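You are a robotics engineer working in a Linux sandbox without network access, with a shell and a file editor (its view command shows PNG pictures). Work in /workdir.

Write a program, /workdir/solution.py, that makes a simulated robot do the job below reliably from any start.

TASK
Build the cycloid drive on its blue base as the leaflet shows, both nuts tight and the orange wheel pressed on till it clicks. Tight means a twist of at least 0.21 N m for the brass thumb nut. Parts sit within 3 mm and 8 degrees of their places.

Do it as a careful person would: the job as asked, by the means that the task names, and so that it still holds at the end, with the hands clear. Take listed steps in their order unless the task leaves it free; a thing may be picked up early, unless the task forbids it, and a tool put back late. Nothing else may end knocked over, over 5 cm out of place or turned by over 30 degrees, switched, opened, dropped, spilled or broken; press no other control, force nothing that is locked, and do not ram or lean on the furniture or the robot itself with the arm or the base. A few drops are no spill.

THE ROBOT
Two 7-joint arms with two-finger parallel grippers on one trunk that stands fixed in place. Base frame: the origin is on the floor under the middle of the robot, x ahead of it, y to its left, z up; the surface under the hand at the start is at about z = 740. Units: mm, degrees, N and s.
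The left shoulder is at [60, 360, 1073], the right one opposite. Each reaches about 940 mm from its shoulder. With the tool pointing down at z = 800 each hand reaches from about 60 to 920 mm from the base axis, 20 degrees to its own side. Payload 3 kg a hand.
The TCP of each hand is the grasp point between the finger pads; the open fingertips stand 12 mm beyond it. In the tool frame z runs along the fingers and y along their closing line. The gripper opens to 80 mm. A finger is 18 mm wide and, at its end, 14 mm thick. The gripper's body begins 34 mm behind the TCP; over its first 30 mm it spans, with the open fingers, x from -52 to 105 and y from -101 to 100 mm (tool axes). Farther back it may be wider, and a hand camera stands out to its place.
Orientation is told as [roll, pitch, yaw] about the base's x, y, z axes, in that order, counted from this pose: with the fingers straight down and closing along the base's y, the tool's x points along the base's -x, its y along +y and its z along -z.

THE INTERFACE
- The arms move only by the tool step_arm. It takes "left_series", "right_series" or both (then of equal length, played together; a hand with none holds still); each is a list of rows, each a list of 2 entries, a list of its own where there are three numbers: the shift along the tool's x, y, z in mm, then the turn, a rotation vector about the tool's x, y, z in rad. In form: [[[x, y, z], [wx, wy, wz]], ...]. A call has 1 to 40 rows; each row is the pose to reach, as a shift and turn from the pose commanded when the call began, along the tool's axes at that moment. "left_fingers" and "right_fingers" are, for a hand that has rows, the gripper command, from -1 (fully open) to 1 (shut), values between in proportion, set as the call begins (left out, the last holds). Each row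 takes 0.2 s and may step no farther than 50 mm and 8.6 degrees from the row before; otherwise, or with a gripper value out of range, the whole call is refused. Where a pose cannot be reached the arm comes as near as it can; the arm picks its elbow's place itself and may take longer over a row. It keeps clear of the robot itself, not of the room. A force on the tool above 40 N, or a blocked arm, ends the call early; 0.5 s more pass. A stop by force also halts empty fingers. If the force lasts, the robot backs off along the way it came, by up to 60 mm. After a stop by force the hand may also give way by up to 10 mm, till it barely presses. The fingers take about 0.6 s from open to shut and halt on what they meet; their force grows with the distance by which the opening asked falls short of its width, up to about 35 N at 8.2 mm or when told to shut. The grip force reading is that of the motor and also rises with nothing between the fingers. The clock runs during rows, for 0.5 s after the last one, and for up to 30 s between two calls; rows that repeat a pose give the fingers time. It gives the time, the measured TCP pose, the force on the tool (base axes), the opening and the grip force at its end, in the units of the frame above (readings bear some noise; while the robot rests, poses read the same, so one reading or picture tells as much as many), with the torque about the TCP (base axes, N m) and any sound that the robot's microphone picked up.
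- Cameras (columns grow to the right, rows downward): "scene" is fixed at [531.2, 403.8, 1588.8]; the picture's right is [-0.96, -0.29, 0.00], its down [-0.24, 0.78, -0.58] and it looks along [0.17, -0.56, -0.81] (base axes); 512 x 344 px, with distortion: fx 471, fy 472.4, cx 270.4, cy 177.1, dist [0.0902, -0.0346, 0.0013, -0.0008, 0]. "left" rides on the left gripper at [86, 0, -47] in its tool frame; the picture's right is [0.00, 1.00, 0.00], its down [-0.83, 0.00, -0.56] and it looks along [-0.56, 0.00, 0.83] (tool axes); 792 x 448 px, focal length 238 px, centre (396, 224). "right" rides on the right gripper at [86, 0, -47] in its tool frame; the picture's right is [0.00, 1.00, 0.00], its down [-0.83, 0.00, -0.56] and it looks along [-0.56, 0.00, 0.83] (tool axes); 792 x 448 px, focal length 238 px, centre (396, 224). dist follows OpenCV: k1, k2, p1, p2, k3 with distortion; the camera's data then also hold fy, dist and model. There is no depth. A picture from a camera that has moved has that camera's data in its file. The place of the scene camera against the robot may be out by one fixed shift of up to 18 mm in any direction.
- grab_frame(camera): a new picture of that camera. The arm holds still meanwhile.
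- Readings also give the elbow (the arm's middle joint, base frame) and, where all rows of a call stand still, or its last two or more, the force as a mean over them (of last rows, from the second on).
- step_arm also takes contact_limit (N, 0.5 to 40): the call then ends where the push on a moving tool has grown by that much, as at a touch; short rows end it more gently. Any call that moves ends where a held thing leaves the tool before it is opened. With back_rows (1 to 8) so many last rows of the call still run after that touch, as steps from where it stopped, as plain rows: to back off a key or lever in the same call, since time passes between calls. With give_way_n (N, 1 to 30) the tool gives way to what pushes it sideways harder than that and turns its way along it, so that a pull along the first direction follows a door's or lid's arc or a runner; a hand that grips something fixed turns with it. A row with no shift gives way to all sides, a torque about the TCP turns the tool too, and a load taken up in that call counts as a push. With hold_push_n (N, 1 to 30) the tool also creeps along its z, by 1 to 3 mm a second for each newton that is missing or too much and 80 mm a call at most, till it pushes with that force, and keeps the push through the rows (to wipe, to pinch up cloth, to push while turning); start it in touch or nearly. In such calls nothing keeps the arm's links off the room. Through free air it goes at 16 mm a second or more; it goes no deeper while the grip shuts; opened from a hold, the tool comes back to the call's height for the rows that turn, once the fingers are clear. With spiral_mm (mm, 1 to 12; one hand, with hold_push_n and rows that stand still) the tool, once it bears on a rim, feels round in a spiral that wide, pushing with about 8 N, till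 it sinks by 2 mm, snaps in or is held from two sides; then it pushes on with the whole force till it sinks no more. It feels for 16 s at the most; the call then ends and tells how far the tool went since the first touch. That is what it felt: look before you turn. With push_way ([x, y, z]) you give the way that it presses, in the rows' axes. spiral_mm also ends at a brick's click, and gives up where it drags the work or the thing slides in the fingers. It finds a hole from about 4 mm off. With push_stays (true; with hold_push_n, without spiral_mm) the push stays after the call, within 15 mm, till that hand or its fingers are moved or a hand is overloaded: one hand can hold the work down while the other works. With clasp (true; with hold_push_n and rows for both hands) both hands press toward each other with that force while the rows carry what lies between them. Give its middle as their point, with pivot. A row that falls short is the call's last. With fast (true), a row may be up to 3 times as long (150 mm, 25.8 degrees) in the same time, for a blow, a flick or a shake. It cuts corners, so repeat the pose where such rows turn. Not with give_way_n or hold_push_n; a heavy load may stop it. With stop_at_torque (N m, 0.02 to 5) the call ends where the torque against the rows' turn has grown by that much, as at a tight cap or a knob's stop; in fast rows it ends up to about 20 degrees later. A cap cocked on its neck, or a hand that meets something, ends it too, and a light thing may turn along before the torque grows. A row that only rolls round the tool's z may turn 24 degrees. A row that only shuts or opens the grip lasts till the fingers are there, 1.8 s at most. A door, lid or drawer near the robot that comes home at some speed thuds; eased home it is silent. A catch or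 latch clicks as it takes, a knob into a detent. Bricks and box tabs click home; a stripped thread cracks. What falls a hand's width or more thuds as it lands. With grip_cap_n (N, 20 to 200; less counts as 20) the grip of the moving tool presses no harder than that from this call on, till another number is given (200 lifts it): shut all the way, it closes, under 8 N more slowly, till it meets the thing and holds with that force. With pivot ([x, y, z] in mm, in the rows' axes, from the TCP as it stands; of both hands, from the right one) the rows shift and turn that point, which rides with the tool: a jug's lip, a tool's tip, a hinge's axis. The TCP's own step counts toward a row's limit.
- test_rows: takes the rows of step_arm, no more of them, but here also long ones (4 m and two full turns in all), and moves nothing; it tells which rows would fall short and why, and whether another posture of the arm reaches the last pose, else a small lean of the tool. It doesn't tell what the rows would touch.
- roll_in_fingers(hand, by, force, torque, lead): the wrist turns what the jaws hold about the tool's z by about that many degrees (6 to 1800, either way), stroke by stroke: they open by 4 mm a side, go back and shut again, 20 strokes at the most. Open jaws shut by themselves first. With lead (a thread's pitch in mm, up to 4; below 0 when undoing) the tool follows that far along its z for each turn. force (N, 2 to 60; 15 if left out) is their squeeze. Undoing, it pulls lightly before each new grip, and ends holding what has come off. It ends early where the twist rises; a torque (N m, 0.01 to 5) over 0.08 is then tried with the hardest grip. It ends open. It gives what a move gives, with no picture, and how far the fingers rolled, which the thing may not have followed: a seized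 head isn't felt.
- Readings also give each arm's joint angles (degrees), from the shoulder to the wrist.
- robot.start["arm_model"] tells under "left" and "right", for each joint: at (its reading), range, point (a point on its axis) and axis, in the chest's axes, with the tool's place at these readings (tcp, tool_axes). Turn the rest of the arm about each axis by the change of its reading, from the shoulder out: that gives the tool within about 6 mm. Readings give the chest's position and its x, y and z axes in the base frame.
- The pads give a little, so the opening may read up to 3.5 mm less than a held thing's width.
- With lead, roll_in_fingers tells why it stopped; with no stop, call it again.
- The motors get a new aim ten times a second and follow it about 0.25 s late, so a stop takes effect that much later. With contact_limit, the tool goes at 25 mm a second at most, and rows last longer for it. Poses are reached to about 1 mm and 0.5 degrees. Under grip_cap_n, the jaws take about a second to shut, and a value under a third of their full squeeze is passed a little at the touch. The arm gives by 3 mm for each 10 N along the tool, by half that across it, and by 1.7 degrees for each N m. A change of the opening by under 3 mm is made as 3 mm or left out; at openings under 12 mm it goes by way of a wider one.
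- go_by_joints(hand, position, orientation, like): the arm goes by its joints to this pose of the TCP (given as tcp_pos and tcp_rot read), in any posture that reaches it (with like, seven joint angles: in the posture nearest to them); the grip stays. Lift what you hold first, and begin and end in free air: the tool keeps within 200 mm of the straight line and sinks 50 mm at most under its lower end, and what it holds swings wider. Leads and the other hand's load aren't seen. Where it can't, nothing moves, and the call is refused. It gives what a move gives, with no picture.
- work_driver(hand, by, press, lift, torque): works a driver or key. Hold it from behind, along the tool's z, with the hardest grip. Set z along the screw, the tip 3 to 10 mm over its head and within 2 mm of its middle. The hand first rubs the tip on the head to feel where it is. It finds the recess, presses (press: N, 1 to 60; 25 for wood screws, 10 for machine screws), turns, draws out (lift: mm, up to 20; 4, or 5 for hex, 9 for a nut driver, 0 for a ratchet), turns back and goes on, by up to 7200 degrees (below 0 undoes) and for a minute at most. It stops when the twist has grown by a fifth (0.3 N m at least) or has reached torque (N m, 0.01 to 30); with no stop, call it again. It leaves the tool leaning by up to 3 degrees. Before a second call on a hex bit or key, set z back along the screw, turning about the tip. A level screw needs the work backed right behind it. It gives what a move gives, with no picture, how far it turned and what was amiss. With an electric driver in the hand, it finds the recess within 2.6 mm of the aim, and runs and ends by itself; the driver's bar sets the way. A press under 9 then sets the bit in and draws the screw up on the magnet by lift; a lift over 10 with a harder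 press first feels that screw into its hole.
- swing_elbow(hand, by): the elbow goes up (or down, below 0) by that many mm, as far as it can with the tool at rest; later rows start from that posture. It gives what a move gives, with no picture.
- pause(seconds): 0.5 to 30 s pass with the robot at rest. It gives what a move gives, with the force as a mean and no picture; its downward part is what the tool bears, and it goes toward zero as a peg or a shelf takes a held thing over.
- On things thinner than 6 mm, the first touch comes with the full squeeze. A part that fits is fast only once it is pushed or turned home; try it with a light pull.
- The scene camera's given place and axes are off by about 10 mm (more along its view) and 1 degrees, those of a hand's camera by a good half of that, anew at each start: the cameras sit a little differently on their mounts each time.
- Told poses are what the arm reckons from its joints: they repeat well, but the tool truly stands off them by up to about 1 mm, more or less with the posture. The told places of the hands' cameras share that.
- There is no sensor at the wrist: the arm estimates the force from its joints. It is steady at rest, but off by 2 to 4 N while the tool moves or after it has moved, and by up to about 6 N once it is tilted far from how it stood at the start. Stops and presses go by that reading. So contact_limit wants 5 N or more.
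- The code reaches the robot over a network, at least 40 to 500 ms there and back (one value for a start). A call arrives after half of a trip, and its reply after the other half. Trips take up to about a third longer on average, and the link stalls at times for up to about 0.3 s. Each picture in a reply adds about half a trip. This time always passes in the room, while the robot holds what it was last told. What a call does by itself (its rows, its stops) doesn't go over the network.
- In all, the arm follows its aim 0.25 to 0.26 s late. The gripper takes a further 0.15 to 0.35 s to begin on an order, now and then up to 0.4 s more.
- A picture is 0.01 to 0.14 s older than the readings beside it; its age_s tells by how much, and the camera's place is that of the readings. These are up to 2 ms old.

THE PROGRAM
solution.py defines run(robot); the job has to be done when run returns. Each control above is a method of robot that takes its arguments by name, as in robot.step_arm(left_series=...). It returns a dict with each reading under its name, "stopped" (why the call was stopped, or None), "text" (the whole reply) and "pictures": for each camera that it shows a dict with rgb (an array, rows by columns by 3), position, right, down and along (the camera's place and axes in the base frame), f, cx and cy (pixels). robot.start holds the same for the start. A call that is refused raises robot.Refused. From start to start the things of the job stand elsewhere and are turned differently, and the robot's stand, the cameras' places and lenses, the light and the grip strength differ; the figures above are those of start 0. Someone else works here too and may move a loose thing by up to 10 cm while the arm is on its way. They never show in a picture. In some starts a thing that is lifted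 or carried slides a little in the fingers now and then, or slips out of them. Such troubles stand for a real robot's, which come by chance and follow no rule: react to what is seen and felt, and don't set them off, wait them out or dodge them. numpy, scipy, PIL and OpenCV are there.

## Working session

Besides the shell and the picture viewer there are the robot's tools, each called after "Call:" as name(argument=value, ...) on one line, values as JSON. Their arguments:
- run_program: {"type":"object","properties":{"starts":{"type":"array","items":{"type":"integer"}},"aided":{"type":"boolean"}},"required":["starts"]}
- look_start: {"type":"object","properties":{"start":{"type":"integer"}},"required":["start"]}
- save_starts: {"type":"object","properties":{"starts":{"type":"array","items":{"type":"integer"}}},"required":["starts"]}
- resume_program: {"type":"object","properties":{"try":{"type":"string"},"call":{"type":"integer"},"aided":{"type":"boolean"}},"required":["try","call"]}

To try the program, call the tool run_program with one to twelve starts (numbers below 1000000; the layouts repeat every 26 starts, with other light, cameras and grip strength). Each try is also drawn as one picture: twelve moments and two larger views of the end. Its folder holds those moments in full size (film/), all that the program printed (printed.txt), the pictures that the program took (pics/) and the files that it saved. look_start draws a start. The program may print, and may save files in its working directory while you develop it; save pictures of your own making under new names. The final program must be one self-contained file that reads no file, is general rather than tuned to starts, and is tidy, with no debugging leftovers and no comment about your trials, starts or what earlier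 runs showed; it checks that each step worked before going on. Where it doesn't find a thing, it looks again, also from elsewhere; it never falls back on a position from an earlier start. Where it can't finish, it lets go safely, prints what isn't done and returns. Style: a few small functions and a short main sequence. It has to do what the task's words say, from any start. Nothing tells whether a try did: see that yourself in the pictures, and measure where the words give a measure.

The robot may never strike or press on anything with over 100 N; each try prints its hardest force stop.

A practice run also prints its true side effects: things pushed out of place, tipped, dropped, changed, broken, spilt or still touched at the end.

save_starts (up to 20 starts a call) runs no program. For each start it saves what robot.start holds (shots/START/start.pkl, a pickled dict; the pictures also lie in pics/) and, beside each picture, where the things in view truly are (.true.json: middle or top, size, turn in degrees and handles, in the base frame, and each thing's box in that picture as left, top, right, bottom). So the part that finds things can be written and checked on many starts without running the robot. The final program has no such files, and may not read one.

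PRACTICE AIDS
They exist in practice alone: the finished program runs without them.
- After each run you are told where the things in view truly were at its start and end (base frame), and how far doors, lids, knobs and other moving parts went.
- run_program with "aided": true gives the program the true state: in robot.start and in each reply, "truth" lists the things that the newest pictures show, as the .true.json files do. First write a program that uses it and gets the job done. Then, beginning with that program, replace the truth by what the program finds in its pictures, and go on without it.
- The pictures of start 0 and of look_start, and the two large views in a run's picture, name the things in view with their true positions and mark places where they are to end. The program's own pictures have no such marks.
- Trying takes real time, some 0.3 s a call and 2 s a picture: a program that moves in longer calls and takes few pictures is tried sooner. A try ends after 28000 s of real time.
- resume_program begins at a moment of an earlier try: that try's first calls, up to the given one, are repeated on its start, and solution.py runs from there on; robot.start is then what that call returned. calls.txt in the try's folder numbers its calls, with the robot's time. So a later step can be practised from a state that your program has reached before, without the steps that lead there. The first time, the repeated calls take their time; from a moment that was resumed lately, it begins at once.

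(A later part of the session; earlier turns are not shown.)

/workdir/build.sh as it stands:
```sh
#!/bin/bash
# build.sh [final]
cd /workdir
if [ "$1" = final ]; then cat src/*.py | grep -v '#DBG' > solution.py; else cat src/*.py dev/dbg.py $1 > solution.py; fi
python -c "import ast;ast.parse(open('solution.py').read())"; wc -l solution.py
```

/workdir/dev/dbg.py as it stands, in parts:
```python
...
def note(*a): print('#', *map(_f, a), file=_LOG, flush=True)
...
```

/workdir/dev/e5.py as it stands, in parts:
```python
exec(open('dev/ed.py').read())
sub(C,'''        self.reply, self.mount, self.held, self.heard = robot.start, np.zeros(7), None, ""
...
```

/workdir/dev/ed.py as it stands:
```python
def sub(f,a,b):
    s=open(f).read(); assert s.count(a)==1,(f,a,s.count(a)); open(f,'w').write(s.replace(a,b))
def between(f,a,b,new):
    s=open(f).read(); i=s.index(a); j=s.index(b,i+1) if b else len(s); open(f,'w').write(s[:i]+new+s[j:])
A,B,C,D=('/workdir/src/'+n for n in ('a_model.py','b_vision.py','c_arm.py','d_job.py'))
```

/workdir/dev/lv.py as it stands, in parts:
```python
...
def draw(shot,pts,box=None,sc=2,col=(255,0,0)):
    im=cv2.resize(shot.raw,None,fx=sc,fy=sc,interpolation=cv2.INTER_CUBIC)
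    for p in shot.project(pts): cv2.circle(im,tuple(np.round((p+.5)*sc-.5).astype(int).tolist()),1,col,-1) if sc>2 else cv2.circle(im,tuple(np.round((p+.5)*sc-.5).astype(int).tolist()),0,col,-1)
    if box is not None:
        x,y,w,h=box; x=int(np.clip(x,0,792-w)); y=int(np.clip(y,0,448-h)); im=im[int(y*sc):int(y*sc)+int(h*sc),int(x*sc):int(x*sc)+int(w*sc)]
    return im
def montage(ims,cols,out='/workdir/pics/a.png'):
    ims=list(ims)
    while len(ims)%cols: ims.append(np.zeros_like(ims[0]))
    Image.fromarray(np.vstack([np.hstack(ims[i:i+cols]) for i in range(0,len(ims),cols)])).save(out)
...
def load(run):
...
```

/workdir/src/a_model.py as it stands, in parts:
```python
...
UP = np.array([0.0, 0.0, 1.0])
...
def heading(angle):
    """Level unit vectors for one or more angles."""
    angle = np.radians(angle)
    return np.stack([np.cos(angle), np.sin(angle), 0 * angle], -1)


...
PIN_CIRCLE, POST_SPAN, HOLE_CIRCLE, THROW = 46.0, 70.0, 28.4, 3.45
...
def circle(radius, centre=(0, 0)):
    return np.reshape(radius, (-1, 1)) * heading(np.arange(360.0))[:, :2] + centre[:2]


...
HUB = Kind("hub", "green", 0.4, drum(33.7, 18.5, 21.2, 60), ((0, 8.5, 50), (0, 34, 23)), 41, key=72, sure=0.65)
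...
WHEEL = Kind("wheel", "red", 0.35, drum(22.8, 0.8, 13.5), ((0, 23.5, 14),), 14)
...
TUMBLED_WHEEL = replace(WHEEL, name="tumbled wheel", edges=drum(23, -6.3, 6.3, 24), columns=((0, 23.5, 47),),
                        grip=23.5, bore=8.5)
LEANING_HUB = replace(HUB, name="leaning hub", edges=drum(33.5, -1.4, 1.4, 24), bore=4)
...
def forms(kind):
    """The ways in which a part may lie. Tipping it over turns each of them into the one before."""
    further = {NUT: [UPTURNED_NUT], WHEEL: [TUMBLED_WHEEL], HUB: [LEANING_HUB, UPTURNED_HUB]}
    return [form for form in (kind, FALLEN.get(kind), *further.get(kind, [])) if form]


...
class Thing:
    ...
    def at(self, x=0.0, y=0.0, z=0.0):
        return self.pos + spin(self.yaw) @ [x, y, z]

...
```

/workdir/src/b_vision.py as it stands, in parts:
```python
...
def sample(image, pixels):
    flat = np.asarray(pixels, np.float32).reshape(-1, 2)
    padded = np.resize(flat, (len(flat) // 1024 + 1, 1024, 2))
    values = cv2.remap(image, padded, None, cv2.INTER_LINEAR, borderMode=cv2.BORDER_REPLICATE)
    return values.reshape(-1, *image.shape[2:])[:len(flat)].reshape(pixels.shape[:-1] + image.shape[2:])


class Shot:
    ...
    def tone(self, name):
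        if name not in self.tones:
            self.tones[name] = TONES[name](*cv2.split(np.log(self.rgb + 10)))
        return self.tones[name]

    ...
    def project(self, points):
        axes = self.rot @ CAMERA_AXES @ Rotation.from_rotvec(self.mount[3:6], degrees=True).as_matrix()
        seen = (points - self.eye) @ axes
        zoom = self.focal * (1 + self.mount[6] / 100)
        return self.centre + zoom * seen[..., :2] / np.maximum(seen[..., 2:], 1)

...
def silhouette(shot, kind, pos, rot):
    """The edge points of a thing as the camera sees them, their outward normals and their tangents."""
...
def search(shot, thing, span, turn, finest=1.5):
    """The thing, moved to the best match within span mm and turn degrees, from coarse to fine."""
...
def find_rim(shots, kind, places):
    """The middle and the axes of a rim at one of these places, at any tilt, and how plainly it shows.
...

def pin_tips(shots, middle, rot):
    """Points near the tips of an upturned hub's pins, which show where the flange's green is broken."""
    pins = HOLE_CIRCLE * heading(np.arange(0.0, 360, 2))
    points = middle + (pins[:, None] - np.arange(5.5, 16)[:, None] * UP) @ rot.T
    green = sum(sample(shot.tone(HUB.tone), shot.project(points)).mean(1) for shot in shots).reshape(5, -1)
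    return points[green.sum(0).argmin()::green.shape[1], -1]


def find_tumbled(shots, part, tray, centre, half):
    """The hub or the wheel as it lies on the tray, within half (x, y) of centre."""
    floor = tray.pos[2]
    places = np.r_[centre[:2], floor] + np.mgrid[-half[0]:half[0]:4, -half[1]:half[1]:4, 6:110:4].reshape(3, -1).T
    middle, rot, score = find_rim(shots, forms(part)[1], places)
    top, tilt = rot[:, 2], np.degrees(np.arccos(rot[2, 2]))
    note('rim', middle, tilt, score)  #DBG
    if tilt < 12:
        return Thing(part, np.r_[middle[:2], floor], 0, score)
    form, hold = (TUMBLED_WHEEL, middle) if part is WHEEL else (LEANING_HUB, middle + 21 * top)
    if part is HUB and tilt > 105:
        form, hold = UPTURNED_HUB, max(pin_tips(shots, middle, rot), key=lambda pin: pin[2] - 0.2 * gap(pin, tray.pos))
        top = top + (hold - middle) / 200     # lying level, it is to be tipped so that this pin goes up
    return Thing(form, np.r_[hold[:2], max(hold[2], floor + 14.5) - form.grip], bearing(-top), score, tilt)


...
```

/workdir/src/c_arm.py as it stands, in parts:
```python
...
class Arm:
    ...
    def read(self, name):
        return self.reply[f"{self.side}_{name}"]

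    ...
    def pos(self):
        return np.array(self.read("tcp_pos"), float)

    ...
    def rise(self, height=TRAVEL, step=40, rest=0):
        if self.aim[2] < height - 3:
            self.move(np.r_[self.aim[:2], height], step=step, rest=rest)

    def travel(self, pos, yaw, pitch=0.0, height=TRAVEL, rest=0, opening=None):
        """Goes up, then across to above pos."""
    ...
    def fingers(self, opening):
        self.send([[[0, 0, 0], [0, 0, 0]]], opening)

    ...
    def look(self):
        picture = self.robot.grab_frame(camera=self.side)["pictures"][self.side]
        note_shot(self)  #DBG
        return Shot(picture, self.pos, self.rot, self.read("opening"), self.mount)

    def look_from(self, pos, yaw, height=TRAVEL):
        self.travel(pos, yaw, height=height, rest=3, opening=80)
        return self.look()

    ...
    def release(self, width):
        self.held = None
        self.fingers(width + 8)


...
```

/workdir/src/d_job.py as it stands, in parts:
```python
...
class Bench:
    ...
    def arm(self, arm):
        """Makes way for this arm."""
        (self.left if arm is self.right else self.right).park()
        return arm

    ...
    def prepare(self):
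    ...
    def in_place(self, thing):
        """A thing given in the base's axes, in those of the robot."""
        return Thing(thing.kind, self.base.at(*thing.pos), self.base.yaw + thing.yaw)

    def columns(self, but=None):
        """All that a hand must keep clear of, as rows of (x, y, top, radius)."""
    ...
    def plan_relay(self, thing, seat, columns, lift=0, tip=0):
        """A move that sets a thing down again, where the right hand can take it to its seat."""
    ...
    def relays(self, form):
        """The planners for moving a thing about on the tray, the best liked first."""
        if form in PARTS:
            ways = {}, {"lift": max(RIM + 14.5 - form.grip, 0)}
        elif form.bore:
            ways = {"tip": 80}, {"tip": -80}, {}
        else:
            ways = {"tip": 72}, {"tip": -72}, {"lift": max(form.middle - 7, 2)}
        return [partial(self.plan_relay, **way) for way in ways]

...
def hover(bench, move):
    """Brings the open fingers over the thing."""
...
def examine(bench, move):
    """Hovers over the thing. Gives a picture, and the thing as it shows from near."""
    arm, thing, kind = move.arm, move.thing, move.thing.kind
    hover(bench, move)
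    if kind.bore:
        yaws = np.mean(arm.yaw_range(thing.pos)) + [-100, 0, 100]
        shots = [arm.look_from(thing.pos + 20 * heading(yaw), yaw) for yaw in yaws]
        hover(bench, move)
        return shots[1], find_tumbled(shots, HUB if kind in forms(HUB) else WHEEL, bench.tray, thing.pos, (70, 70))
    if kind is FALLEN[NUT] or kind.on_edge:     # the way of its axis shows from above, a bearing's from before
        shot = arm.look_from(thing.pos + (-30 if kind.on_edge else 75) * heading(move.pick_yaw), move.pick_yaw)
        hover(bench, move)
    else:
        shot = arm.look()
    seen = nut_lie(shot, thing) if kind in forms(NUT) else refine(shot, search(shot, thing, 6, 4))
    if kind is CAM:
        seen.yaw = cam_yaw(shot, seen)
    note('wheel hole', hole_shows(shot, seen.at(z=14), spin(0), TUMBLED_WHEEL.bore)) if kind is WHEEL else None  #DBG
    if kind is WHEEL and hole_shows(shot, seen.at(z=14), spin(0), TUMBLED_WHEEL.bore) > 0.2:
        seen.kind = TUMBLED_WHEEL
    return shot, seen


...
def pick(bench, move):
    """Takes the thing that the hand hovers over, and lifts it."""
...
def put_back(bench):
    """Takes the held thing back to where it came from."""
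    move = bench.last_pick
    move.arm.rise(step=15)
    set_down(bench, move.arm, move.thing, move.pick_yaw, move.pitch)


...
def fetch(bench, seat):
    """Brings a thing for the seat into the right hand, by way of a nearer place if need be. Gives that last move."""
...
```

```bash
cd /workdir; for r in 039_start118 038_start126; do sed -n '/^# PLAY/,$p' runs/$r/log.txt | grep " take \| set_down \| release " | cut -c1-128 | sed "s/{'contact': 6}//; s/{'fingers.*}//" | head -15; echo; done
```

```text
39 418.9 r take 1  [752.1, -440.8, 803.9] [0.2, 36.1, 108.2] F [3.8, -1.2, 3.6] Tz 0.03 o 4.6 33.7 
42 424.2 r set_down 3  [733.8, -359.2, 824.7] [0.1, -43.8, -0.3] F [-0.7, 1.8, 1.3] Tz 0.21 o 4.6 33.6 
43 427.0 r set_down 10  [733.6, -359.4, 795.0] [0.2, -44.2, -0.3] F [1.6, -0.5, 0.1] Tz 0.39 o 4.6 33.7 ["stopped 
44 428.1 r release 1  [733.6, -359.3, 794.9] [0.2, -44.2, -0.3] F [1.8, -0.3, -0.1] Tz 0.39 o 14.5 0.0 
45 429.3 r set_down 3  [716.6, -359.3, 812.8] [0.2, -44.2, -0.4] F [1.0, -0.1, 0.3] Tz 0.12 o 14.5 0.1 
84 487.4 r release 1  [748.7, -267.6, 807.2] [0.4, -0.7, -19.7] F [0.8, -2.3, -0.9] Tz 0.42 o 24.6 0.0 
113 536.8 r take 1  [747.9, -264.2, 801.1] [0.0, -0.1, 156.1] F [1.9, 0.0, 1.4] Tz 0.21 o 4.6 34.1 
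116 541.8 r set_down 3  [732.9, -360.0, 821.6] [-0.1, -0.4, -0.1] F [1.0, -0.7, 1.2] Tz 0.12 o 4.6 34.1 
117 544.0 r set_down 10  [733.0, -360.3, 801.0] [0.0, -0.2, -0.1] F [0.8, -1.7, 1.5] Tz 0.15 o 4.6 34.1 ["stopped 
118 545.3 r release 1  [733.0, -360.3, 801.1] [0.0, -0.2, -0.1] F [1.2, -1.4, 1.2] Tz 0.15 o 14.8 0.0 
119 546.5 r set_down 3  [732.4, -360.4, 825.5] [-0.1, -0.2, -0.1] F [2.1, -0.6, -1.3] Tz 0.01 o 14.8 0.1 
146 590.4 r take 1  [733.1, -364.7, 803.8] [0.2, 35.7, 171.9] F [2.4, -0.4, -0.7] Tz 0.37 o 4.6 33.5 
149 596.8 r set_down 3  [733.1, -359.6, 823.5] [0.1, -43.9, 0.0] F [-0.5, -0.7, -1.3] Tz 0.45 o 4.6 33.9 
150 599.6 r set_down 10  [732.2, -358.8, 792.2] [0.0, -43.9, 0.0] F [1.5, 0.9, 0.6] Tz 0.34 o 4.6 33.8 ["stopped i
151 601.5 r release 1  [733.0, -360.0, 792.2] [0.0, -43.9, 0.0] F [2.5, -0.2, 0.6] Tz 0.31 o 14.5 0.0 

39 573.1 r take 1  [697.3, -397.7, 792.1] [0.1, 36.0, 63.8] F [-1.2, 1.2, 0.2] Tz 0.19 o 4.6 35.4 
42 580.5 r set_down 3  [748.1, -309.1, 825.7] [-0.1, -44.1, -12.0] F [-1.5, -0.1, -2.9] Tz -0.09 o 4.9 34.5 
43 582.6 r set_down 10  [748.9, -308.6, 809.4] [-0.1, -44.0, -12.0] F [1.0, -1.4, -1.4] Tz 0.02 o 4.6 35.2 ["stopp
44 584.1 r release 1  [749.0, -308.5, 809.5] [-0.1, -44.0, -12.0] F [1.1, -1.4, -1.1] Tz 0.02 o 13.8 0.0 
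45 585.7 r set_down 3  [731.5, -305.4, 826.6] [-0.1, -44.1, -12.0] F [0.6, -1.5, -2.5] Tz -0.06 o 13.8 0.1 
72 636.8 r take 1  [803.6, -310.1, 807.1] [-0.1, 36.1, -79.9] F [0.0, 0.1, -0.2] Tz 0.11 o 4.6 35.0 
75 642.5 r set_down 3  [749.3, -308.6, 826.0] [-0.2, -44.3, -12.0] F [-0.6, -0.5, -2.7] Tz 0.05 o 4.6 35.1 
76 645.4 r set_down 10  [749.6, -307.6, 791.2] [-0.1, -44.5, -12.0] F [-1.4, 1.2, 2.7] Tz 0.03 o 4.6 34.7 
77 647.1 r release 1  [749.6, -307.5, 791.1] [-0.2, -44.6, -11.9] F [-0.2, -0.1, -2.0] Tz 0.03 o 14.6 0.0 
78 648.6 r set_down 3  [732.5, -306.1, 807.3] [0.1, -43.9, -12.1] F [-0.4, -1.1, -3.3] Tz -0.02 o 14.6 0.1 
105 698.1 r take 1  [807.6, -319.7, 786.7] [0.1, -0.1, -12.3] F [-0.4, 0.2, 0.1] Tz 0.07 o 15.7 35.7 
108 703.0 r set_down 3  [750.1, -308.9, 823.0] [-0.1, -0.1, 0.1] F [0.5, 0.7, 0.4] Tz 0.1 o 15.7 35.0 
109 706.0 r set_down 10  [749.4, -308.6, 786.6] [-0.1, 0.1, 0.1] F [0.2, -1.4, 2.5] Tz 0.18 o 15.7 35.0 
110 707.5 r release 1  [749.4, -308.6, 785.5] [-0.1, 0.1, 0.1] F [0.3, 0.2, 1.3] Tz 0.17 o 24.6 0.0 
111 709.0 r set_down 3  [749.9, -308.9, 810.8] [-0.1, 0.1, 0.1] F [0.5, 1.7, -0.5] Tz -0.07 o 24.6 0.1 
```

```bash
cd /workdir; cat > dev/t59.py <<'E'
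exec(open('/workdir/dev/lv.py').read())
ims=[]
for run in ('039_start118','038_start126'):
    L=load(run); I=[]; last=[]
    for l in open(f'runs/{run}/log.txt'):
        w=l.split()
        if len(w)>2 and w[1]=='shot': last.append(int(w[2]))
        if l.startswith('# close <upturned'): I.append((last[-3:],np.array(re.search(r'\[(.*?)\]',l)[1].split(),float)))
    for idx,p in I[:4] if run.endswith('118') else I[1:3]:
        S=[L[i] for i in idx]
        m,rot,sc=find_rim(S,LEANING_HUB,p*[1,1,0]+np.mgrid[-60:60:4,-60:60:4,752:800:4].reshape(3,-1).T); P=pin_tips(S,m,rot)
        for v in S:
            c=v.project(m); im=draw(v,silhouette(v,LEANING_HUB,m,rot)[0],None,2)
            for q in v.project(P): cv2.circle(im,tuple(np.round(q*2+.5).astype(int).tolist()),2,(255,0,255),-1)
            x,y=np.clip(c*2-105,0,[1584-210,896-210]).astype(int); ims.append(im[y:y+210,x:x+210])
montage(ims,6)
E
python dev/t59.py
```

```text
(no output)
```

View /workdir/pics/a.png

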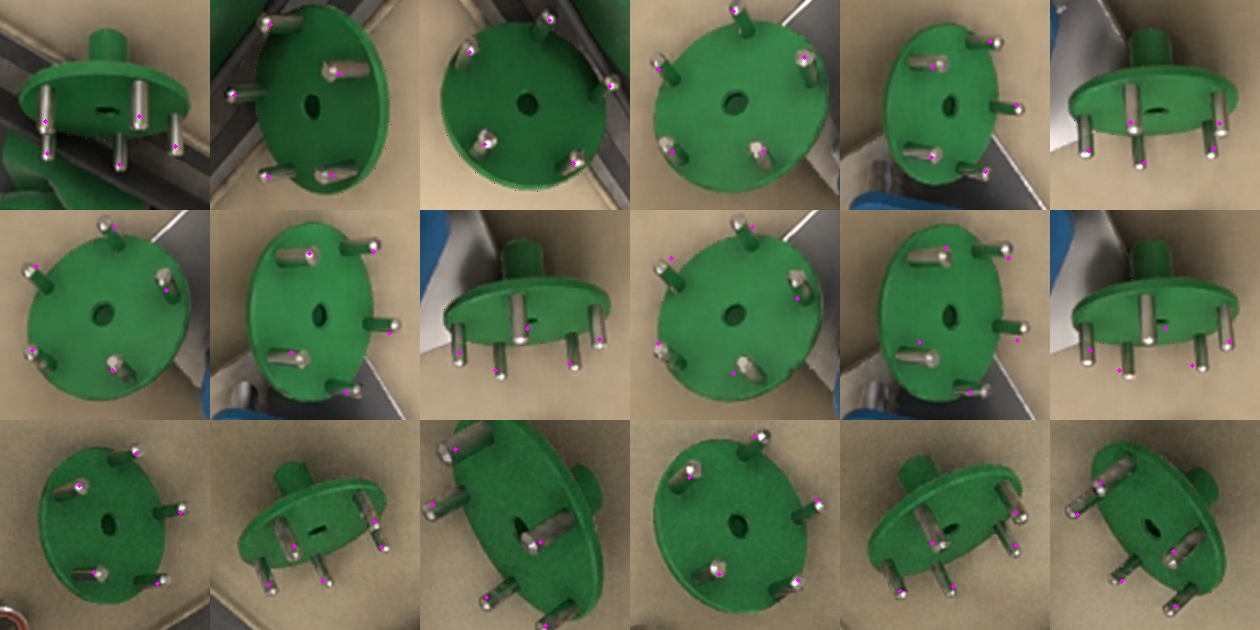

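```bash
cd /workdir; python - <<'E'
exec(open('dev/ed.py').read())
between(B,'def pin_tips(','def find_tumbled(','''def pin_tips(shots, middle, rot):
    """Points near the tips of an upturned hub's pins, which show lighter than what is beside them."""
    pins = HOLE_CIRCLE * heading(np.arange(0.0, 360, 2))
    points = middle + (pins[:, None] - np.arange(9.5, 20)[:, None] * UP) @ rot.T
    light = sum(sample(shot.tone("light"), shot.project(points)).mean(1) for shot in shots).reshape(5, -1).sum(0)
    first = np.argmax(sum(weight * np.roll(light, k) for k, weight in ((-5, -1), (-1, 1), (1, 1), (5, -1))))
    return middle + (pins[first::len(light)] - 15.5 * UP) @ rot.T


''')
between(D,'''        elif form.bore:
            ways''','''        return [partial(''','''        else:
            tip = 80 if form is TUMBLED_WHEEL else 66 if form.bore else 72
            ways = {"tip": tip}, {"tip": -tip}, {"lift": 0 if form.bore else max(form.middle - 7, 2)}
''')
sub(D,"thing.pos, (70, 70))","thing.pos, (100, 100))")
E
python dev/t59.py
cat > dev/x10.py <<'E'


# ---- tumbling trials
def tell(tag, kind):
    note(tag, [(x['centre'], x['tilt']) for x in _N[1] or [] if kind.name in x['name']])
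_lc = look_closely
def look_closely(bench, move):
    r = _lc(bench, move); tell('TRUE', HUB if move.thing.kind in forms(HUB) else WHEEL); return r
def build(bench):
    bench.prepare(); arm = bench.right
    rng = np.random.default_rng(int(abs(bench.base.pos[0] * 1000)))
    for kind, n in ((WHEEL, 3), (HUB, 3)):
      for k in range(n + 1):
        seat = Thing(kind, np.array([0, 0, 42. if kind is WHEEL else 2.]))
        note('PLAY', kind.name)
        try:
            move = fetch(bench, seat); arm.look(); tell('LIES held', kind)
            put_back(bench); thing = bench.loose[-1]
            if k == n: break
            _pm = plan_move; liked = rng.uniform(-90, 150)
            globals()['plan_move'] = lambda *a, **k: _pm(*a, **{**k, 'liked_yaw': liked}) if k else _pm(*a)
            move = bench.plan_relay(thing, bench.in_place(seat), bench.columns(thing), tip=72) or bench.plan_relay(thing, bench.in_place(seat), bench.columns(thing), tip=-72)
            globals()['plan_move'] = _pm
            if move:
                hover(bench, move); pick(bench, move)
                move.arm.travel(move.goal.pos, move.place_yaw, np.sign(move.tip) * rng.uniform(35, 75)); move.arm.move(move.goal.at(z=rng.uniform(100, 120)))
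                move.arm.held = None; move.arm.fingers(70); arm.robot.pause(seconds=3); _N[0] += 1; move.arm.rise()
                move.arm.look_from(move.goal.pos, 0)
            tell('LIES', kind)
        except Slipped as why: note('SLIPPED', why); arm.release(60); arm.rise(); bench.left.release(32); bench.left.rise()
        except Trouble as why: note('SLIPPED', why); bench.loose = []; break
        bench.loose = []
E
./build.sh dev/x10.py
```

```text
1409 solution.py
```

View /workdir/pics/a.png

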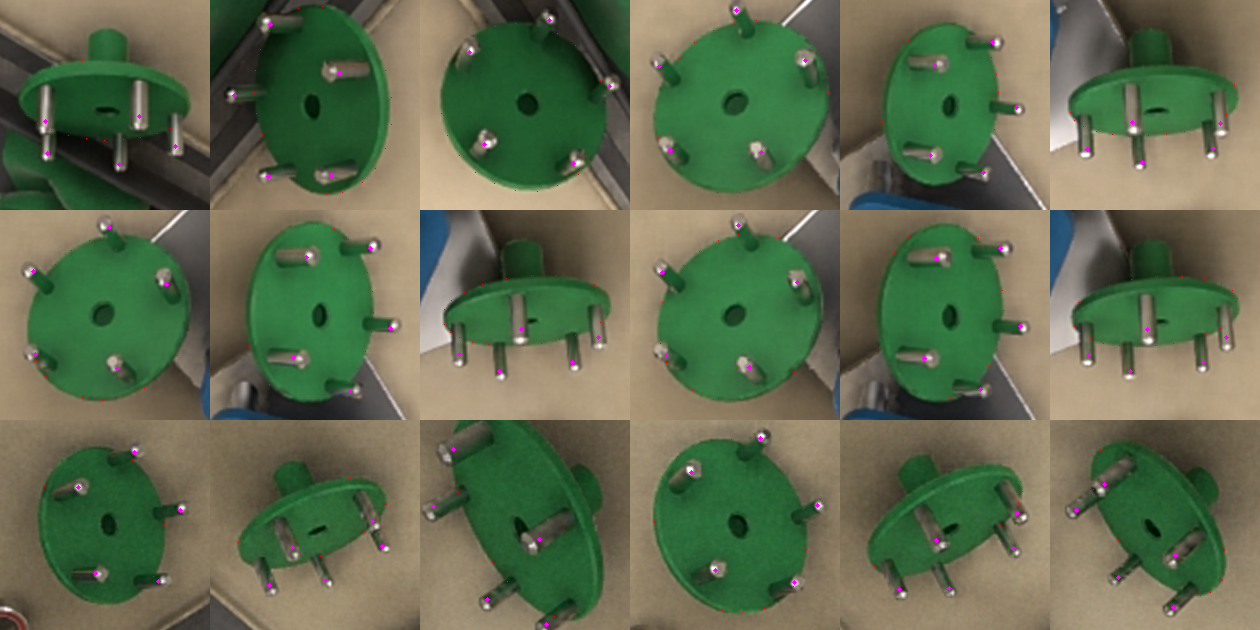

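Call:
run_program(starts=[117,122,124], aided=true)

```text
start 117: the program ran to its end; ended at 812 s after 448 calls; force stops 0; side effects: cy hub on the floor; picture: runs/040_start117/film.png
truly, at the start (base frame, mm): ring roller middle [845.0, -35.0, 755.0], turned -90.0 degrees; ring roller middle [845.0, -87.0, 755.0], turned -90.0 degrees; ring roller middle [845.0, -139.0, 755.0], turned -90.0 degrees; ring roller middle [793.0, -35.0, 755.0], turned -90.0 degrees; ring roller middle [793.0, -87.0, 755.0], turned -90.0 degrees; ring roller middle [793.0, -139.0, 755.0], turned -90.0 degrees; bridge spacer middle [735.0, -35.0, 759.0], turned -90.0 degrees; bridge spacer middle [735.0, -87.0, 759.0], turned -90.0 degrees; eccentric cam middle [735.0, -139.0, 755.0], turned -90.0 degrees; cam bearing middle [635.0, -40.0, 754.0], turned 180.0 degrees; lobed disc middle [840.0, -449.0, 755.0], turned -113.0 degrees; output hub middle [726.0, -514.0, 771.0], turned 46.0 degrees; bearing bridge middle [640.0, -275.0, 760.0], turned -90.0 degrees; top bearing middle [653.0, -395.0, 751.0], turned 75.0 degrees; brass thumb nut middle [630.0, -100.0, 753.0], turned 180.0 degrees; brass thumb nut middle [670.0, -150.0, 753.0], turned 180.0 degrees
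truly, at the end (base frame, mm): ring roller middle [845.0, -35.0, 755.0], turned -90.0 degrees; ring roller middle [845.0, -87.0, 755.0], turned -90.0 degrees; ring roller middle [845.0, -139.0, 755.0], turned -90.0 degrees; ring roller middle [793.0, -35.0, 755.0], turned -90.0 degrees; ring roller middle [793.0, -87.0, 755.0], turned -90.0 degrees; ring roller middle [793.0, -139.0, 755.0], turned -90.0 degrees; bridge spacer middle [735.0, -35.0, 759.0], turned -90.0 degrees; bridge spacer middle [735.0, -87.0, 759.0], turned -90.0 degrees; eccentric cam middle [735.0, -139.0, 755.0], turned -90.0 degrees; cam bearing middle [635.0, -40.0, 754.0], turned 180.0 degrees; lobed disc middle [840.0, -449.0, 755.0], turned -113.0 degrees; output hub middle [595.0, -442.0, 22.0], turned -106.0 degrees; bearing bridge middle [640.0, -275.0, 760.0], turned -90.0 degrees; top bearing middle [653.0, -395.0, 751.0], turned 75.0 degrees; brass thumb nut middle [630.0, -100.0, 753.0], turned 180.0 degrees; brass thumb nut middle [670.0, -150.0, 753.0], turned 180.0 degrees
solution.py:504: RuntimeWarning: invalid value encountered in divide
  return scores / scores.mean()
The drive is built.

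start 122: the program ran to its end; ended at 786 s after 496 calls; force stops 0; side effects: none; picture: runs/040_start122/film.png
truly, at the start (base frame, mm): ring roller middle [845.0, 115.0, 755.0], turned -90.0 degrees; ring roller middle [845.0, 63.0, 755.0], turned -90.0 degrees; ring roller middle [845.0, 11.0, 755.0], turned -90.0 degrees; ring roller middle [793.0, 115.0, 755.0], turned -90.0 degrees; ring roller middle [793.0, 63.0, 755.0], turned -90.0 degrees; ring roller middle [793.0, 11.0, 755.0], turned -90.0 degrees; bridge spacer middle [735.0, 115.0, 759.0], turned -90.0 degrees; bridge spacer middle [735.0, 63.0, 759.0], turned -90.0 degrees; eccentric cam middle [735.0, 11.0, 755.0], turned -90.0 degrees; cam bearing middle [635.0, 110.0, 754.0], turned 180.0 degrees; lobed disc middle [818.0, -326.0, 755.0], turned -75.0 degrees; output hub middle [717.0, -325.0, 771.0], turned -90.0 degrees; bearing bridge middle [640.0, -125.0, 760.0], turned -90.0 degrees; top bearing middle [696.0, -220.0, 751.0], turned -82.0 degrees; brass thumb nut middle [630.0, 50.0, 753.0], turned 180.0 degrees; brass thumb nut middle [670.0, 0.0, 753.0], turned 180.0 degrees
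truly, at the end (base frame, mm): ring roller middle [845.0, 115.0, 755.0], turned -90.0 degrees; ring roller middle [845.0, 63.0, 755.0], turned -90.0 degrees; ring roller middle [845.0, 11.0, 755.0], turned -90.0 degrees; ring roller middle [793.0, 115.0, 755.0], turned -90.0 degrees; ring roller middle [793.0, 63.0, 755.0], turned -90.0 degrees; ring roller middle [793.0, 11.0, 755.0], turned -90.0 degrees; bridge spacer middle [735.0, 115.0, 759.0], turned -90.0 degrees; bridge spacer middle [735.0, 63.0, 759.0], turned -90.0 degrees; eccentric cam middle [735.0, 11.0, 755.0], turned -90.0 degrees; cam bearing middle [635.0, 110.0, 754.0], turned 180.0 degrees; lobed disc middle [821.0, -326.0, 755.0], turned -74.0 degrees; output hub middle [717.0, -341.0, 771.0], turned -89.0 degrees; bearing bridge middle [640.0, -125.0, 760.0], turned -90.0 degrees; top bearing middle [696.0, -220.0, 751.0], turned -82.0 degrees; brass thumb nut middle [630.0, 50.0, 753.0], turned 180.0 degrees; brass thumb nut middle [670.0, 0.0, 753.0], turned 180.0 degrees
solution.py:504: RuntimeWarning: invalid value encountered in divide
  return scores / scores.mean()
The drive is built.

start 124: the program ran to its end; ended at 1192 s after 687 calls; force stops 0; side effects: none; picture: runs/040_start124/film.png
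truly, at the start (base frame, mm): ring roller middle [845.0, 65.0, 755.0], turned -90.0 degrees; ring roller middle [845.0, 13.0, 755.0], turned -90.0 degrees; ring roller middle [845.0, -39.0, 755.0], turned -90.0 degrees; ring roller middle [793.0, 65.0, 755.0], turned -90.0 degrees; ring roller middle [793.0, 13.0, 755.0], turned -90.0 degrees; ring roller middle [793.0, -39.0, 755.0], turned -90.0 degrees; bridge spacer middle [735.0, 65.0, 759.0], turned -90.0 degrees; bridge spacer middle [735.0, 13.0, 759.0], turned -90.0 degrees; eccentric cam middle [735.0, -39.0, 755.0], turned -90.0 degrees; cam bearing middle [635.0, 60.0, 754.0], turned 180.0 degrees; lobed disc middle [846.0, -332.0, 755.0], turned 66.0 degrees; output hub middle [717.0, -375.0, 771.0], turned -90.0 degrees; bearing bridge middle [640.0, -175.0, 760.0], turned -90.0 degrees; top bearing middle [635.0, -310.0, 751.0], turned 180.0 degrees; brass thumb nut middle [630.0, 0.0, 753.0], turned 180.0 degrees; brass thumb nut middle [670.0, -50.0, 753.0], turned 180.0 degrees
truly, at the end (base frame, mm): ring roller middle [845.0, 65.0, 755.0], turned -90.0 degrees; ring roller middle [845.0, 13.0, 755.0], turned -90.0 degrees; ring roller middle [845.0, -39.0, 755.0], turned -90.0 degrees; ring roller middle [793.0, 65.0, 755.0], turned -90.0 degrees; ring roller middle [793.0, 13.0, 755.0], turned -90.0 degrees; ring roller middle [793.0, -39.0, 755.0], turned -90.0 degrees; bridge spacer middle [735.0, 65.0, 759.0], turned -90.0 degrees; bridge spacer middle [735.0, 13.0, 759.0], turned -90.0 degrees; eccentric cam middle [735.0, -39.0, 755.0], turned -90.0 degrees; cam bearing middle [635.0, 60.0, 754.0], turned 180.0 degrees; lobed disc middle [846.0, -332.0, 755.0], turned 66.0 degrees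; output hub middle [734.0, -374.0, 771.0], turned -75.0 degrees; bearing bridge middle [640.0, -175.0, 760.0], turned -90.0 degrees; top bearing middle [635.0, -310.0, 751.0], turned 180.0 degrees; brass thumb nut middle [630.0, 0.0, 753.0], turned 180.0 degrees; brass thumb nut middle [670.0, -50.0, 753.0], turned 180.0 degrees
solution.py:504: RuntimeWarning: invalid value encountered in divide
  return scores / scores.mean()
The drive is built.
```

```bash
cd /workdir; cat > dev/tum.py <<'E'
import sys,re,glob
for f in sorted(glob.glob(f'/workdir/runs/{sys.argv[1]}*/log.txt')):
    print('==',f.split('/')[-2]); t=open(f).read(); out=''
    for l in t[t.find('# PLAY'):].split('\n'):
        if l.startswith('# PLAY') or l.startswith('# MOUNT'): print(out); out=l[7:12]
        m=re.match(r'# (LIES held|LIES|TRUE) \[(.*)\]',l)
        if m: out+={'LIES held':' H','LIES':' LIES','TRUE':'/'}[m[1]]+''.join(f'{x[1]}'+(str(x[0]).replace('.0','').replace(' ','') if m[1]=='LIES' else '') for x in eval('['+m[2]+']'))
        m=re.match(r'# close <(\w)[^\[]*\[([^\]]*)\] (\S+) s(\S+)> \[(.*)\] (\S+)',l)
        if m: out+=f' {m[1].upper()}{m[4][1:]}@{float(m[6]):.0f}d{sum(float(x)**2 for x in m[5].split()[:2])**.5:.0f}'
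        m=re.match(r'# plan (\w)\w+ <.*\] (\S+) \S+ \S+ \S+ (\S+) (\S+)$',l)
        if m: out+=f' |{m[1]}{m[2]}'+(f't{float(m[4]):.0f}' if float(m[4]) else '')+(f'^' if float(m[3]) else '')
        if l.startswith('# wheel hole'): out+=' h'+l[13:]
        if ' take ' in l: out+=' take'
        if 'passed its limit' in l: out+=' FORCE'
        if l.startswith(('# plan None','# faint','# SLIP','# clear')): out+=' '+{'p':'?','f':'faint'+l[l.rfind(' s'):],'S':l[2:],'c':l[2:40]}[l[2]]
    print(out)
E
python dev/tum.py 040
```

```text
== 040_start117

wheel |r0 h-0.01 W.83@0d1/ take H take LIES
wheel ? faint s0.65> 87.38 |r-48t80 T.49@89d1/ take |r0 W.84@0d1/ |r0 h-0.02 W.92@0d1/ take H take LIES
wheel ? |r0 h0.67 T.89@0d0/ |r0 T.82@179d0/ |r-48t80 T.82@177d0/ take |r0 T.83@178d37/ |r32t-80 T.83@176d0/ take |r0 T.85@167d37/ |r0 T.84@171d0/ take |r0 T.82@177d1/ |r0 T.83@177d0/ take |r0 T.83@178d0/ |r32t-80 T.83@175d0/ take |r0 T.84@168d36/ |r0 T.84@176d1/ |r0 T.83@174d0/ take |r0 T.83@176d0/ take SLIPPED no wheel is to be found where a hand can take it
hub ? |r0 H.95@0d1/0 take H0 take LIES133[711,-506,768]
hub ? faint s0.62> 135.32 |r-24t66 U.74@134d1/133 take |r0 L.32@86d76/133 ? faint s0.28> 39.71 ? take SLIPPED no hub is to be found where a hand can take it
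== 040_start122

wheel |r0 h0.01 W.88@0d1/ take H take LIES
wheel ? faint s0.81> 87.45 |r-48t80 T.45@30d6/ |r0t30 T.46@33d1/ take SLIPPED the fingers did not shut on the tumbled wheel
wheel ? faint s0.72> 90.34 ? faint s0.70> 89.75 ? take SLIPPED no wheel is to be found where a hand can take it
hub ? |r0 H.96@0d0/0 take H0 take LIES133[664,-331,768]
hub ? faint s0.79> 134.09 |r-24t66 U.76@134d1/133 take |r0 L.57@63d46/65 |r-20t63 L.74@63d0/65 take |r0 H.91@0d1/0 |r0 H.00@0d0/0 take H0 take LIES133[684,-375,768]
hub ? faint s0.50> 133.75 |r-24t66 U.82@134d0/133 take |r0 U.82@121d65/120 |r20t-66 U.81@121d1/120 take |r0 L.65@63d55/64 |r16t-63 L.82@64d0/64 take |r0 H.91@0d2/0 |r0 H.00@0d1/0 take H0 take LIES133[679,-289,768]
hub ? faint s0.80> 134.74 |r-24t66 U.77@135d1/133 take |r0 L.60@63d42/64 |r-20t63 L.75@63d0/64 take |r0 H.90@0d1/0 |r0 H.00@0d0/0 take H0
== 040_start124

wheel |r0 h-0.00 W.81@0d0/ take H take LIES
wheel ? |r0 h0.72 T.84@0d2/ |r0 T.80@177d0/ |r0 T.80@180d0/ take |r0 T.81@173d1/ |r0 T.80@179d0/ take |r0 T.80@178d1/ |r0 T.80@175d1/ take |r0 T.80@179d0/ |r0 T.82@176d30/ |r8 T.81@179d0/ take |r0 T.80@176d0/ |r0 T.81@178d0/ take |r0 T.81@175d1/ |r0 T.80@175d0/ take |r0 T.80@178d0/ take SLIPPED no wheel is to be found where a hand can take it
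hub ? |r0 H.99@0d0/0 take H0 take LIES133[713,-327,768]
hub ? faint s0.67> 133.82 |r-24t66 U.69@134d0/133 take |r0 U.43@135d72/133 |r-24t66 U.59@134d0/133 take |r0 U.73@134d62/133 |r-24t66 U.69@134d1/133 take |r0 L.73@65d46/65 |r-20t65 L.76@64d0/65 take |r0 H.83@0d2/0 |r0 H.98@0d1/0 take H0 take LIES133[720,-357,768]
hub ? faint s0.75> 133.22 |r-24t66 U.78@135d1/133 take |r0 L.64@65d47/65 |r-20t65 L.75@63d1/65 take |r0 H.83@0d2/0 |r0 H.98@0d1/0 take H0 take LIES133[709,-337,768]
hub ? faint s0.73> 134.29 |r-24t66 U.70@135d0/133 take |r0 L.68@65d46/65 |r-24t65 L.76@64d0/65 take |r0 H.83@0d2/0 |r0 H.98@0d1/0 take H1
```

```bash
cd /workdir && wc -l src/*.py && cat build.sh && cat src/a_model.py
```

```text
  201 src/a_model.py
  343 src/b_vision.py
  245 src/c_arm.py
  554 src/d_job.py
 1343 total
#!/bin/bash
# build.sh [final]
cd /workdir
if [ "$1" = final ]; then cat src/*.py | grep -v '#DBG' > solution.py; else cat src/*.py dev/dbg.py $1 > solution.py; fi
python -c "import ast;ast.parse(open('solution.py').read())"; wc -l solution.py
"""Builds the cycloid drive on its blue base, in the order of the leaflet.

Lengths are in mm, angles in degrees, forces in N and torques in N m.
"""
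import re
from contextlib import suppress
from dataclasses import dataclass, replace
from functools import partial
from itertools import product

import cv2
import numpy as np
from scipy.ndimage import maximum_filter1d
from scipy.optimize import least_squares
from scipy.spatial.transform import Rotation

UP = np.array([0.0, 0.0, 1.0])
CORNERS = np.array([[1, 1], [-1, 1], [-1, -1], [1, -1]])


class Trouble(Exception):
    """A step did not work and cannot be put right."""


def spin(yaw, pitch=0.0):
    """Turn about the vertical, after a lean that swings a downward axis ahead."""
    return Rotation.from_euler("ZY", np.transpose([yaw, -pitch]), degrees=True).as_matrix()


def heading(angle):
    """Level unit vectors for one or more angles."""
    angle = np.radians(angle)
    return np.stack([np.cos(angle), np.sin(angle), 0 * angle], -1)


def bearing(vector):
    return np.degrees(np.arctan2(vector[1], vector[0]))


def wrap(angle, period=360):
    return (angle + period / 2) % period - period / 2


def gap(a, b):
    """Level distance between two points."""
    return np.hypot(a[0] - b[0], a[1] - b[1])


# ---------------------------------------------------------------- the kit

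TABLE = 740
STAND = 50           # from the tray's floor to the top of the blue plate
RIM = 7              # the height of the tray's rim over its floor
TRAY_HALF = np.array([155.0, 287.0])
PIN_CIRCLE, POST_SPAN, HOLE_CIRCLE, THROW = 46.0, 70.0, 28.4, 3.45
THREAD = 2150        # the turn that takes a nut from the tip of its post down to the bridge
TIGHT = 0.21


def wall(corners, low, high, count, closed=True):
    """Edge points (x, y, low, high, normal x, normal y) along a path with the thing on its left."""
    path = np.vstack([corners, corners[:1]]) if closed else np.array(corners, float)
    run = np.r_[0, np.cumsum(np.linalg.norm(np.diff(path, axis=0), axis=1))]
    at = (np.arange(count) + 0.5) / count * run[-1]
    here, behind, ahead = (np.c_[np.interp(at + d, run, path[:, 0]), np.interp(at + d, run, path[:, 1])]
                           for d in (0, -0.3, 0.3))
    way = (ahead - behind) / np.linalg.norm(ahead - behind, axis=1, keepdims=True)
    return np.c_[here, np.full(count, low), np.full(count, high), way[:, 1], -way[:, 0]]


def circle(radius, centre=(0, 0)):
    return np.reshape(radius, (-1, 1)) * heading(np.arange(360.0))[:, :2] + centre[:2]


def drum(radius, low, high, count=40):
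    return wall(circle(radius), low, high, count)


def hull(*shapes):
    return cv2.convexHull(np.vstack(shapes).astype(np.float32))[:, 0].astype(float)


def disc_edges():
    turn = np.arange(360.0)
    edges = wall((PIN_CIRCLE * heading(turn + 36) - THROW * heading(6 * turn + 36))[:, :2], 0, 8, 70)
    edges[:, :2] -= 9.5 * edges[:, 4:]
    return edges


def bridge_edges():
    bar = wall(hull(circle(11.8, (-70, 0)), circle(11.8, (70, 0))), 0, 8, 90)
    boss = drum(21.9, 0, 8)
    return np.vstack([bar[abs(bar[:, 0]) > 20], boss[abs(boss[:, 1]) > 14]])


def ring(outer, inner, height):
    return np.vstack([drum(outer, height, height, 32), wall(circle(inner)[::-1], height, height, 32)])


@dataclass(frozen=True, eq=False)
class Kind:
    name: str
    tone: str             # the colour that its edges enclose
    contrast: float       # the step in that tone which counts as a full edge
    edges: np.ndarray
    columns: tuple        # its bulk as upright cylinders (x, radius, top); the fingers take the first
    grip: float = 0       # height of the TCP over its foot
    period: float = 0     # after this turn its edges look the same; 0 if they are round
    key: float = 0        # after this turn it fits again; 0 if it fits any way round
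    count: int = 1
    rest: float = 0       # height of its foot over the tray
    sure: float = 0.75    # the share of its edges that has to show before it is believed in
    on_edge: bool = False  # its edges are rings on its two upright faces
    bore: float = 0       # of a kind that may lie at any tilt, the radius of the hole in its underside

    @property
    def width(self):
        return 2 * self.columns[0][1]

    @property
    def middle(self):
        return self.columns[0][2] / 2

    @property
    def radius(self):
        return max(abs(x) + radius for x, radius, _ in self.columns)


TRAY = Kind("tray", "beige", 0.12, wall(CORNERS * TRAY_HALF, 0, 3, 100), ((0, 286, 0),), period=180)
PLATE = hull(circle(56.6), circle(11.9, (0, 69.8)), circle(11.9, (0, -69.8)))
BASE = Kind("base", "blue", 0.4, wall(PLATE, -8, 0, 120), ((0, 82, 0),), period=180)
CAM = Kind("cam", "red", 0.6, drum(9.7, 0, 19), ((0, 10, 19),), 16, key=360)
CAM_HOLE = Kind("cam's hole", "dark", 0.3, wall(np.maximum(circle(3.9), [-2.6, -9]) - [THROW, 0], 19, 19, 30),
                ((0, 4, 19),), period=360)
CAM_BEARING = Kind("cam bearing", "dark", 0.35, ring(14.3, 12, 16), ((0, 16, 16),), 15, sure=0.85)
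ROLLER = Kind("roller", "light", 0.3, ring(9, 3.8, 17), ((0, 9, 18),), 20.5, count=6, sure=0.88)
DISC = Kind("lobed disc", "yellow", 0.5, disc_edges(), ((0, 20, 18), (0, 40.5, 8)), 22, 72, 72)
HUB = Kind("hub", "green", 0.4, drum(33.7, 18.5, 21.2, 60), ((0, 8.5, 50), (0, 34, 23)), 41, key=72, sure=0.65)
SPACER = Kind("spacer", "dark", 0.6, np.vstack([drum(7.6, 1.4, 25.3), drum(3, 25.5, 25.5, 16)]),
              ((0, 8, 25.5),), 25, count=2)
BRIDGE = Kind("bridge", "purple", 0.3, bridge_edges(),
              ((0, 21.5, 8), *((x, 12.5, 8) for x in (-70, -56, -42, -28, 28, 42, 56, 70))), 13, 180, 180, rest=10)
TOP_BEARING = Kind("top bearing", "red", 0.25, ring(13.4, 10.3, 10), ((0, 15, 10),), 13.5)
NUT = Kind("nut", "yellow", 0.5, drum(13.4, 5, 14.5), ((0, 14, 15),), 14.5, count=2, sure=0.8)
WHEEL = Kind("wheel", "red", 0.35, drum(22.8, 0.8, 13.5), ((0, 23.5, 14),), 14)
PARTS = BRIDGE, DISC, HUB, WHEEL, TOP_BEARING, CAM, NUT, CAM_BEARING, ROLLER, SPACER


def fallen(kind, length):
    """The same part lying on its side, with its top toward -x. Of a bright one only the lit back counts."""
    radius = kind.radius
    bright = kind.tone == "light"
    edges = wall(CORNERS * [length / 2 - 0.7 * bright, radius - 0.2], 0, 0, 48)
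    bulge = np.sqrt(np.maximum(radius ** 2 - edges[:, 1] ** 2, 0.1 * radius ** 2))
    edges[:, 2], edges[:, 3] = radius + np.where(bright & (abs(edges[:, 4]) > 0.5), bulge, -bulge), radius + bulge
    return Kind(f"fallen {kind.name}", kind.tone, 0.8 * kind.contrast, edges, ((0, radius, 2 * radius),),
                14.5, period=180, sure=0.85)


FALLEN = {kind: fallen(kind, length) for kind, length in ((CAM, 19), (ROLLER, 18), (SPACER, 25.5), (NUT, 9.5))}
FALLEN.update({kind: replace(kind, name=f"fallen {kind.name}", columns=((0, kind.radius, kind.width),),
                             grip=kind.radius, period=180, on_edge=True) for kind in (CAM_BEARING, TOP_BEARING)})
UPTURNED_NUT = Kind("upturned nut", NUT.tone, NUT.contrast, drum(13.4, 0.5, 10), ((0, 14, 10.5), (0, 7, 15)), 14.5)

# The edges of these are a rim about its middle. Their foot is reckoned down from where the fingers take them:
# the wheel across its rim, the hub by its stem or else by a pin.
TUMBLED_WHEEL = replace(WHEEL, name="tumbled wheel", edges=drum(23, -6.3, 6.3, 24), columns=((0, 23.5, 47),),
                        grip=23.5, bore=8.5)
LEANING_HUB = replace(HUB, name="leaning hub", edges=drum(33.5, -1.4, 1.4, 24), bore=4)
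UPTURNED_HUB = replace(LEANING_HUB, name="upturned hub", columns=((0, 3, 50), (0, 34, 23)))


def forms(kind):
    """The ways in which a part may lie. Tipping it over turns each of them into the one before."""
    further = {NUT: [UPTURNED_NUT], WHEEL: [TUMBLED_WHEEL], HUB: [LEANING_HUB, UPTURNED_HUB]}
    return [form for form in (kind, FALLEN.get(kind), *further.get(kind, [])) if form]


@dataclass(eq=False)
class Thing:
    kind: Kind
    pos: np.ndarray       # the middle of its foot; of the base, the middle of the plate's top
    yaw: float = 0.0
    score: float = 0.0    # the share of its edges that a picture showed
    tilt: float = 0.0     # of a tumbled thing: how far its top leans toward -x

    def at(self, x=0.0, y=0.0, z=0.0):
        return self.pos + spin(self.yaw) @ [x, y, z]

    def columns(self):
        """Rows of (x, y, top, radius)."""
        return [[*self.at(x, 0, top), radius] for x, radius, top in self.kind.columns]

    def matches(self, other):
        alike = self.kind is other.kind and abs(self.pos[2] - other.pos[2]) < 1
        return alike and gap(self.pos, other.pos) < 4 and abs(wrap(self.yaw - other.yaw, self.kind.period or 1)) < 8

    def overlaps(self, others):
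        return any(gap(column, self.pos) < column[3] + 5 for other in others for column in other.columns())
```

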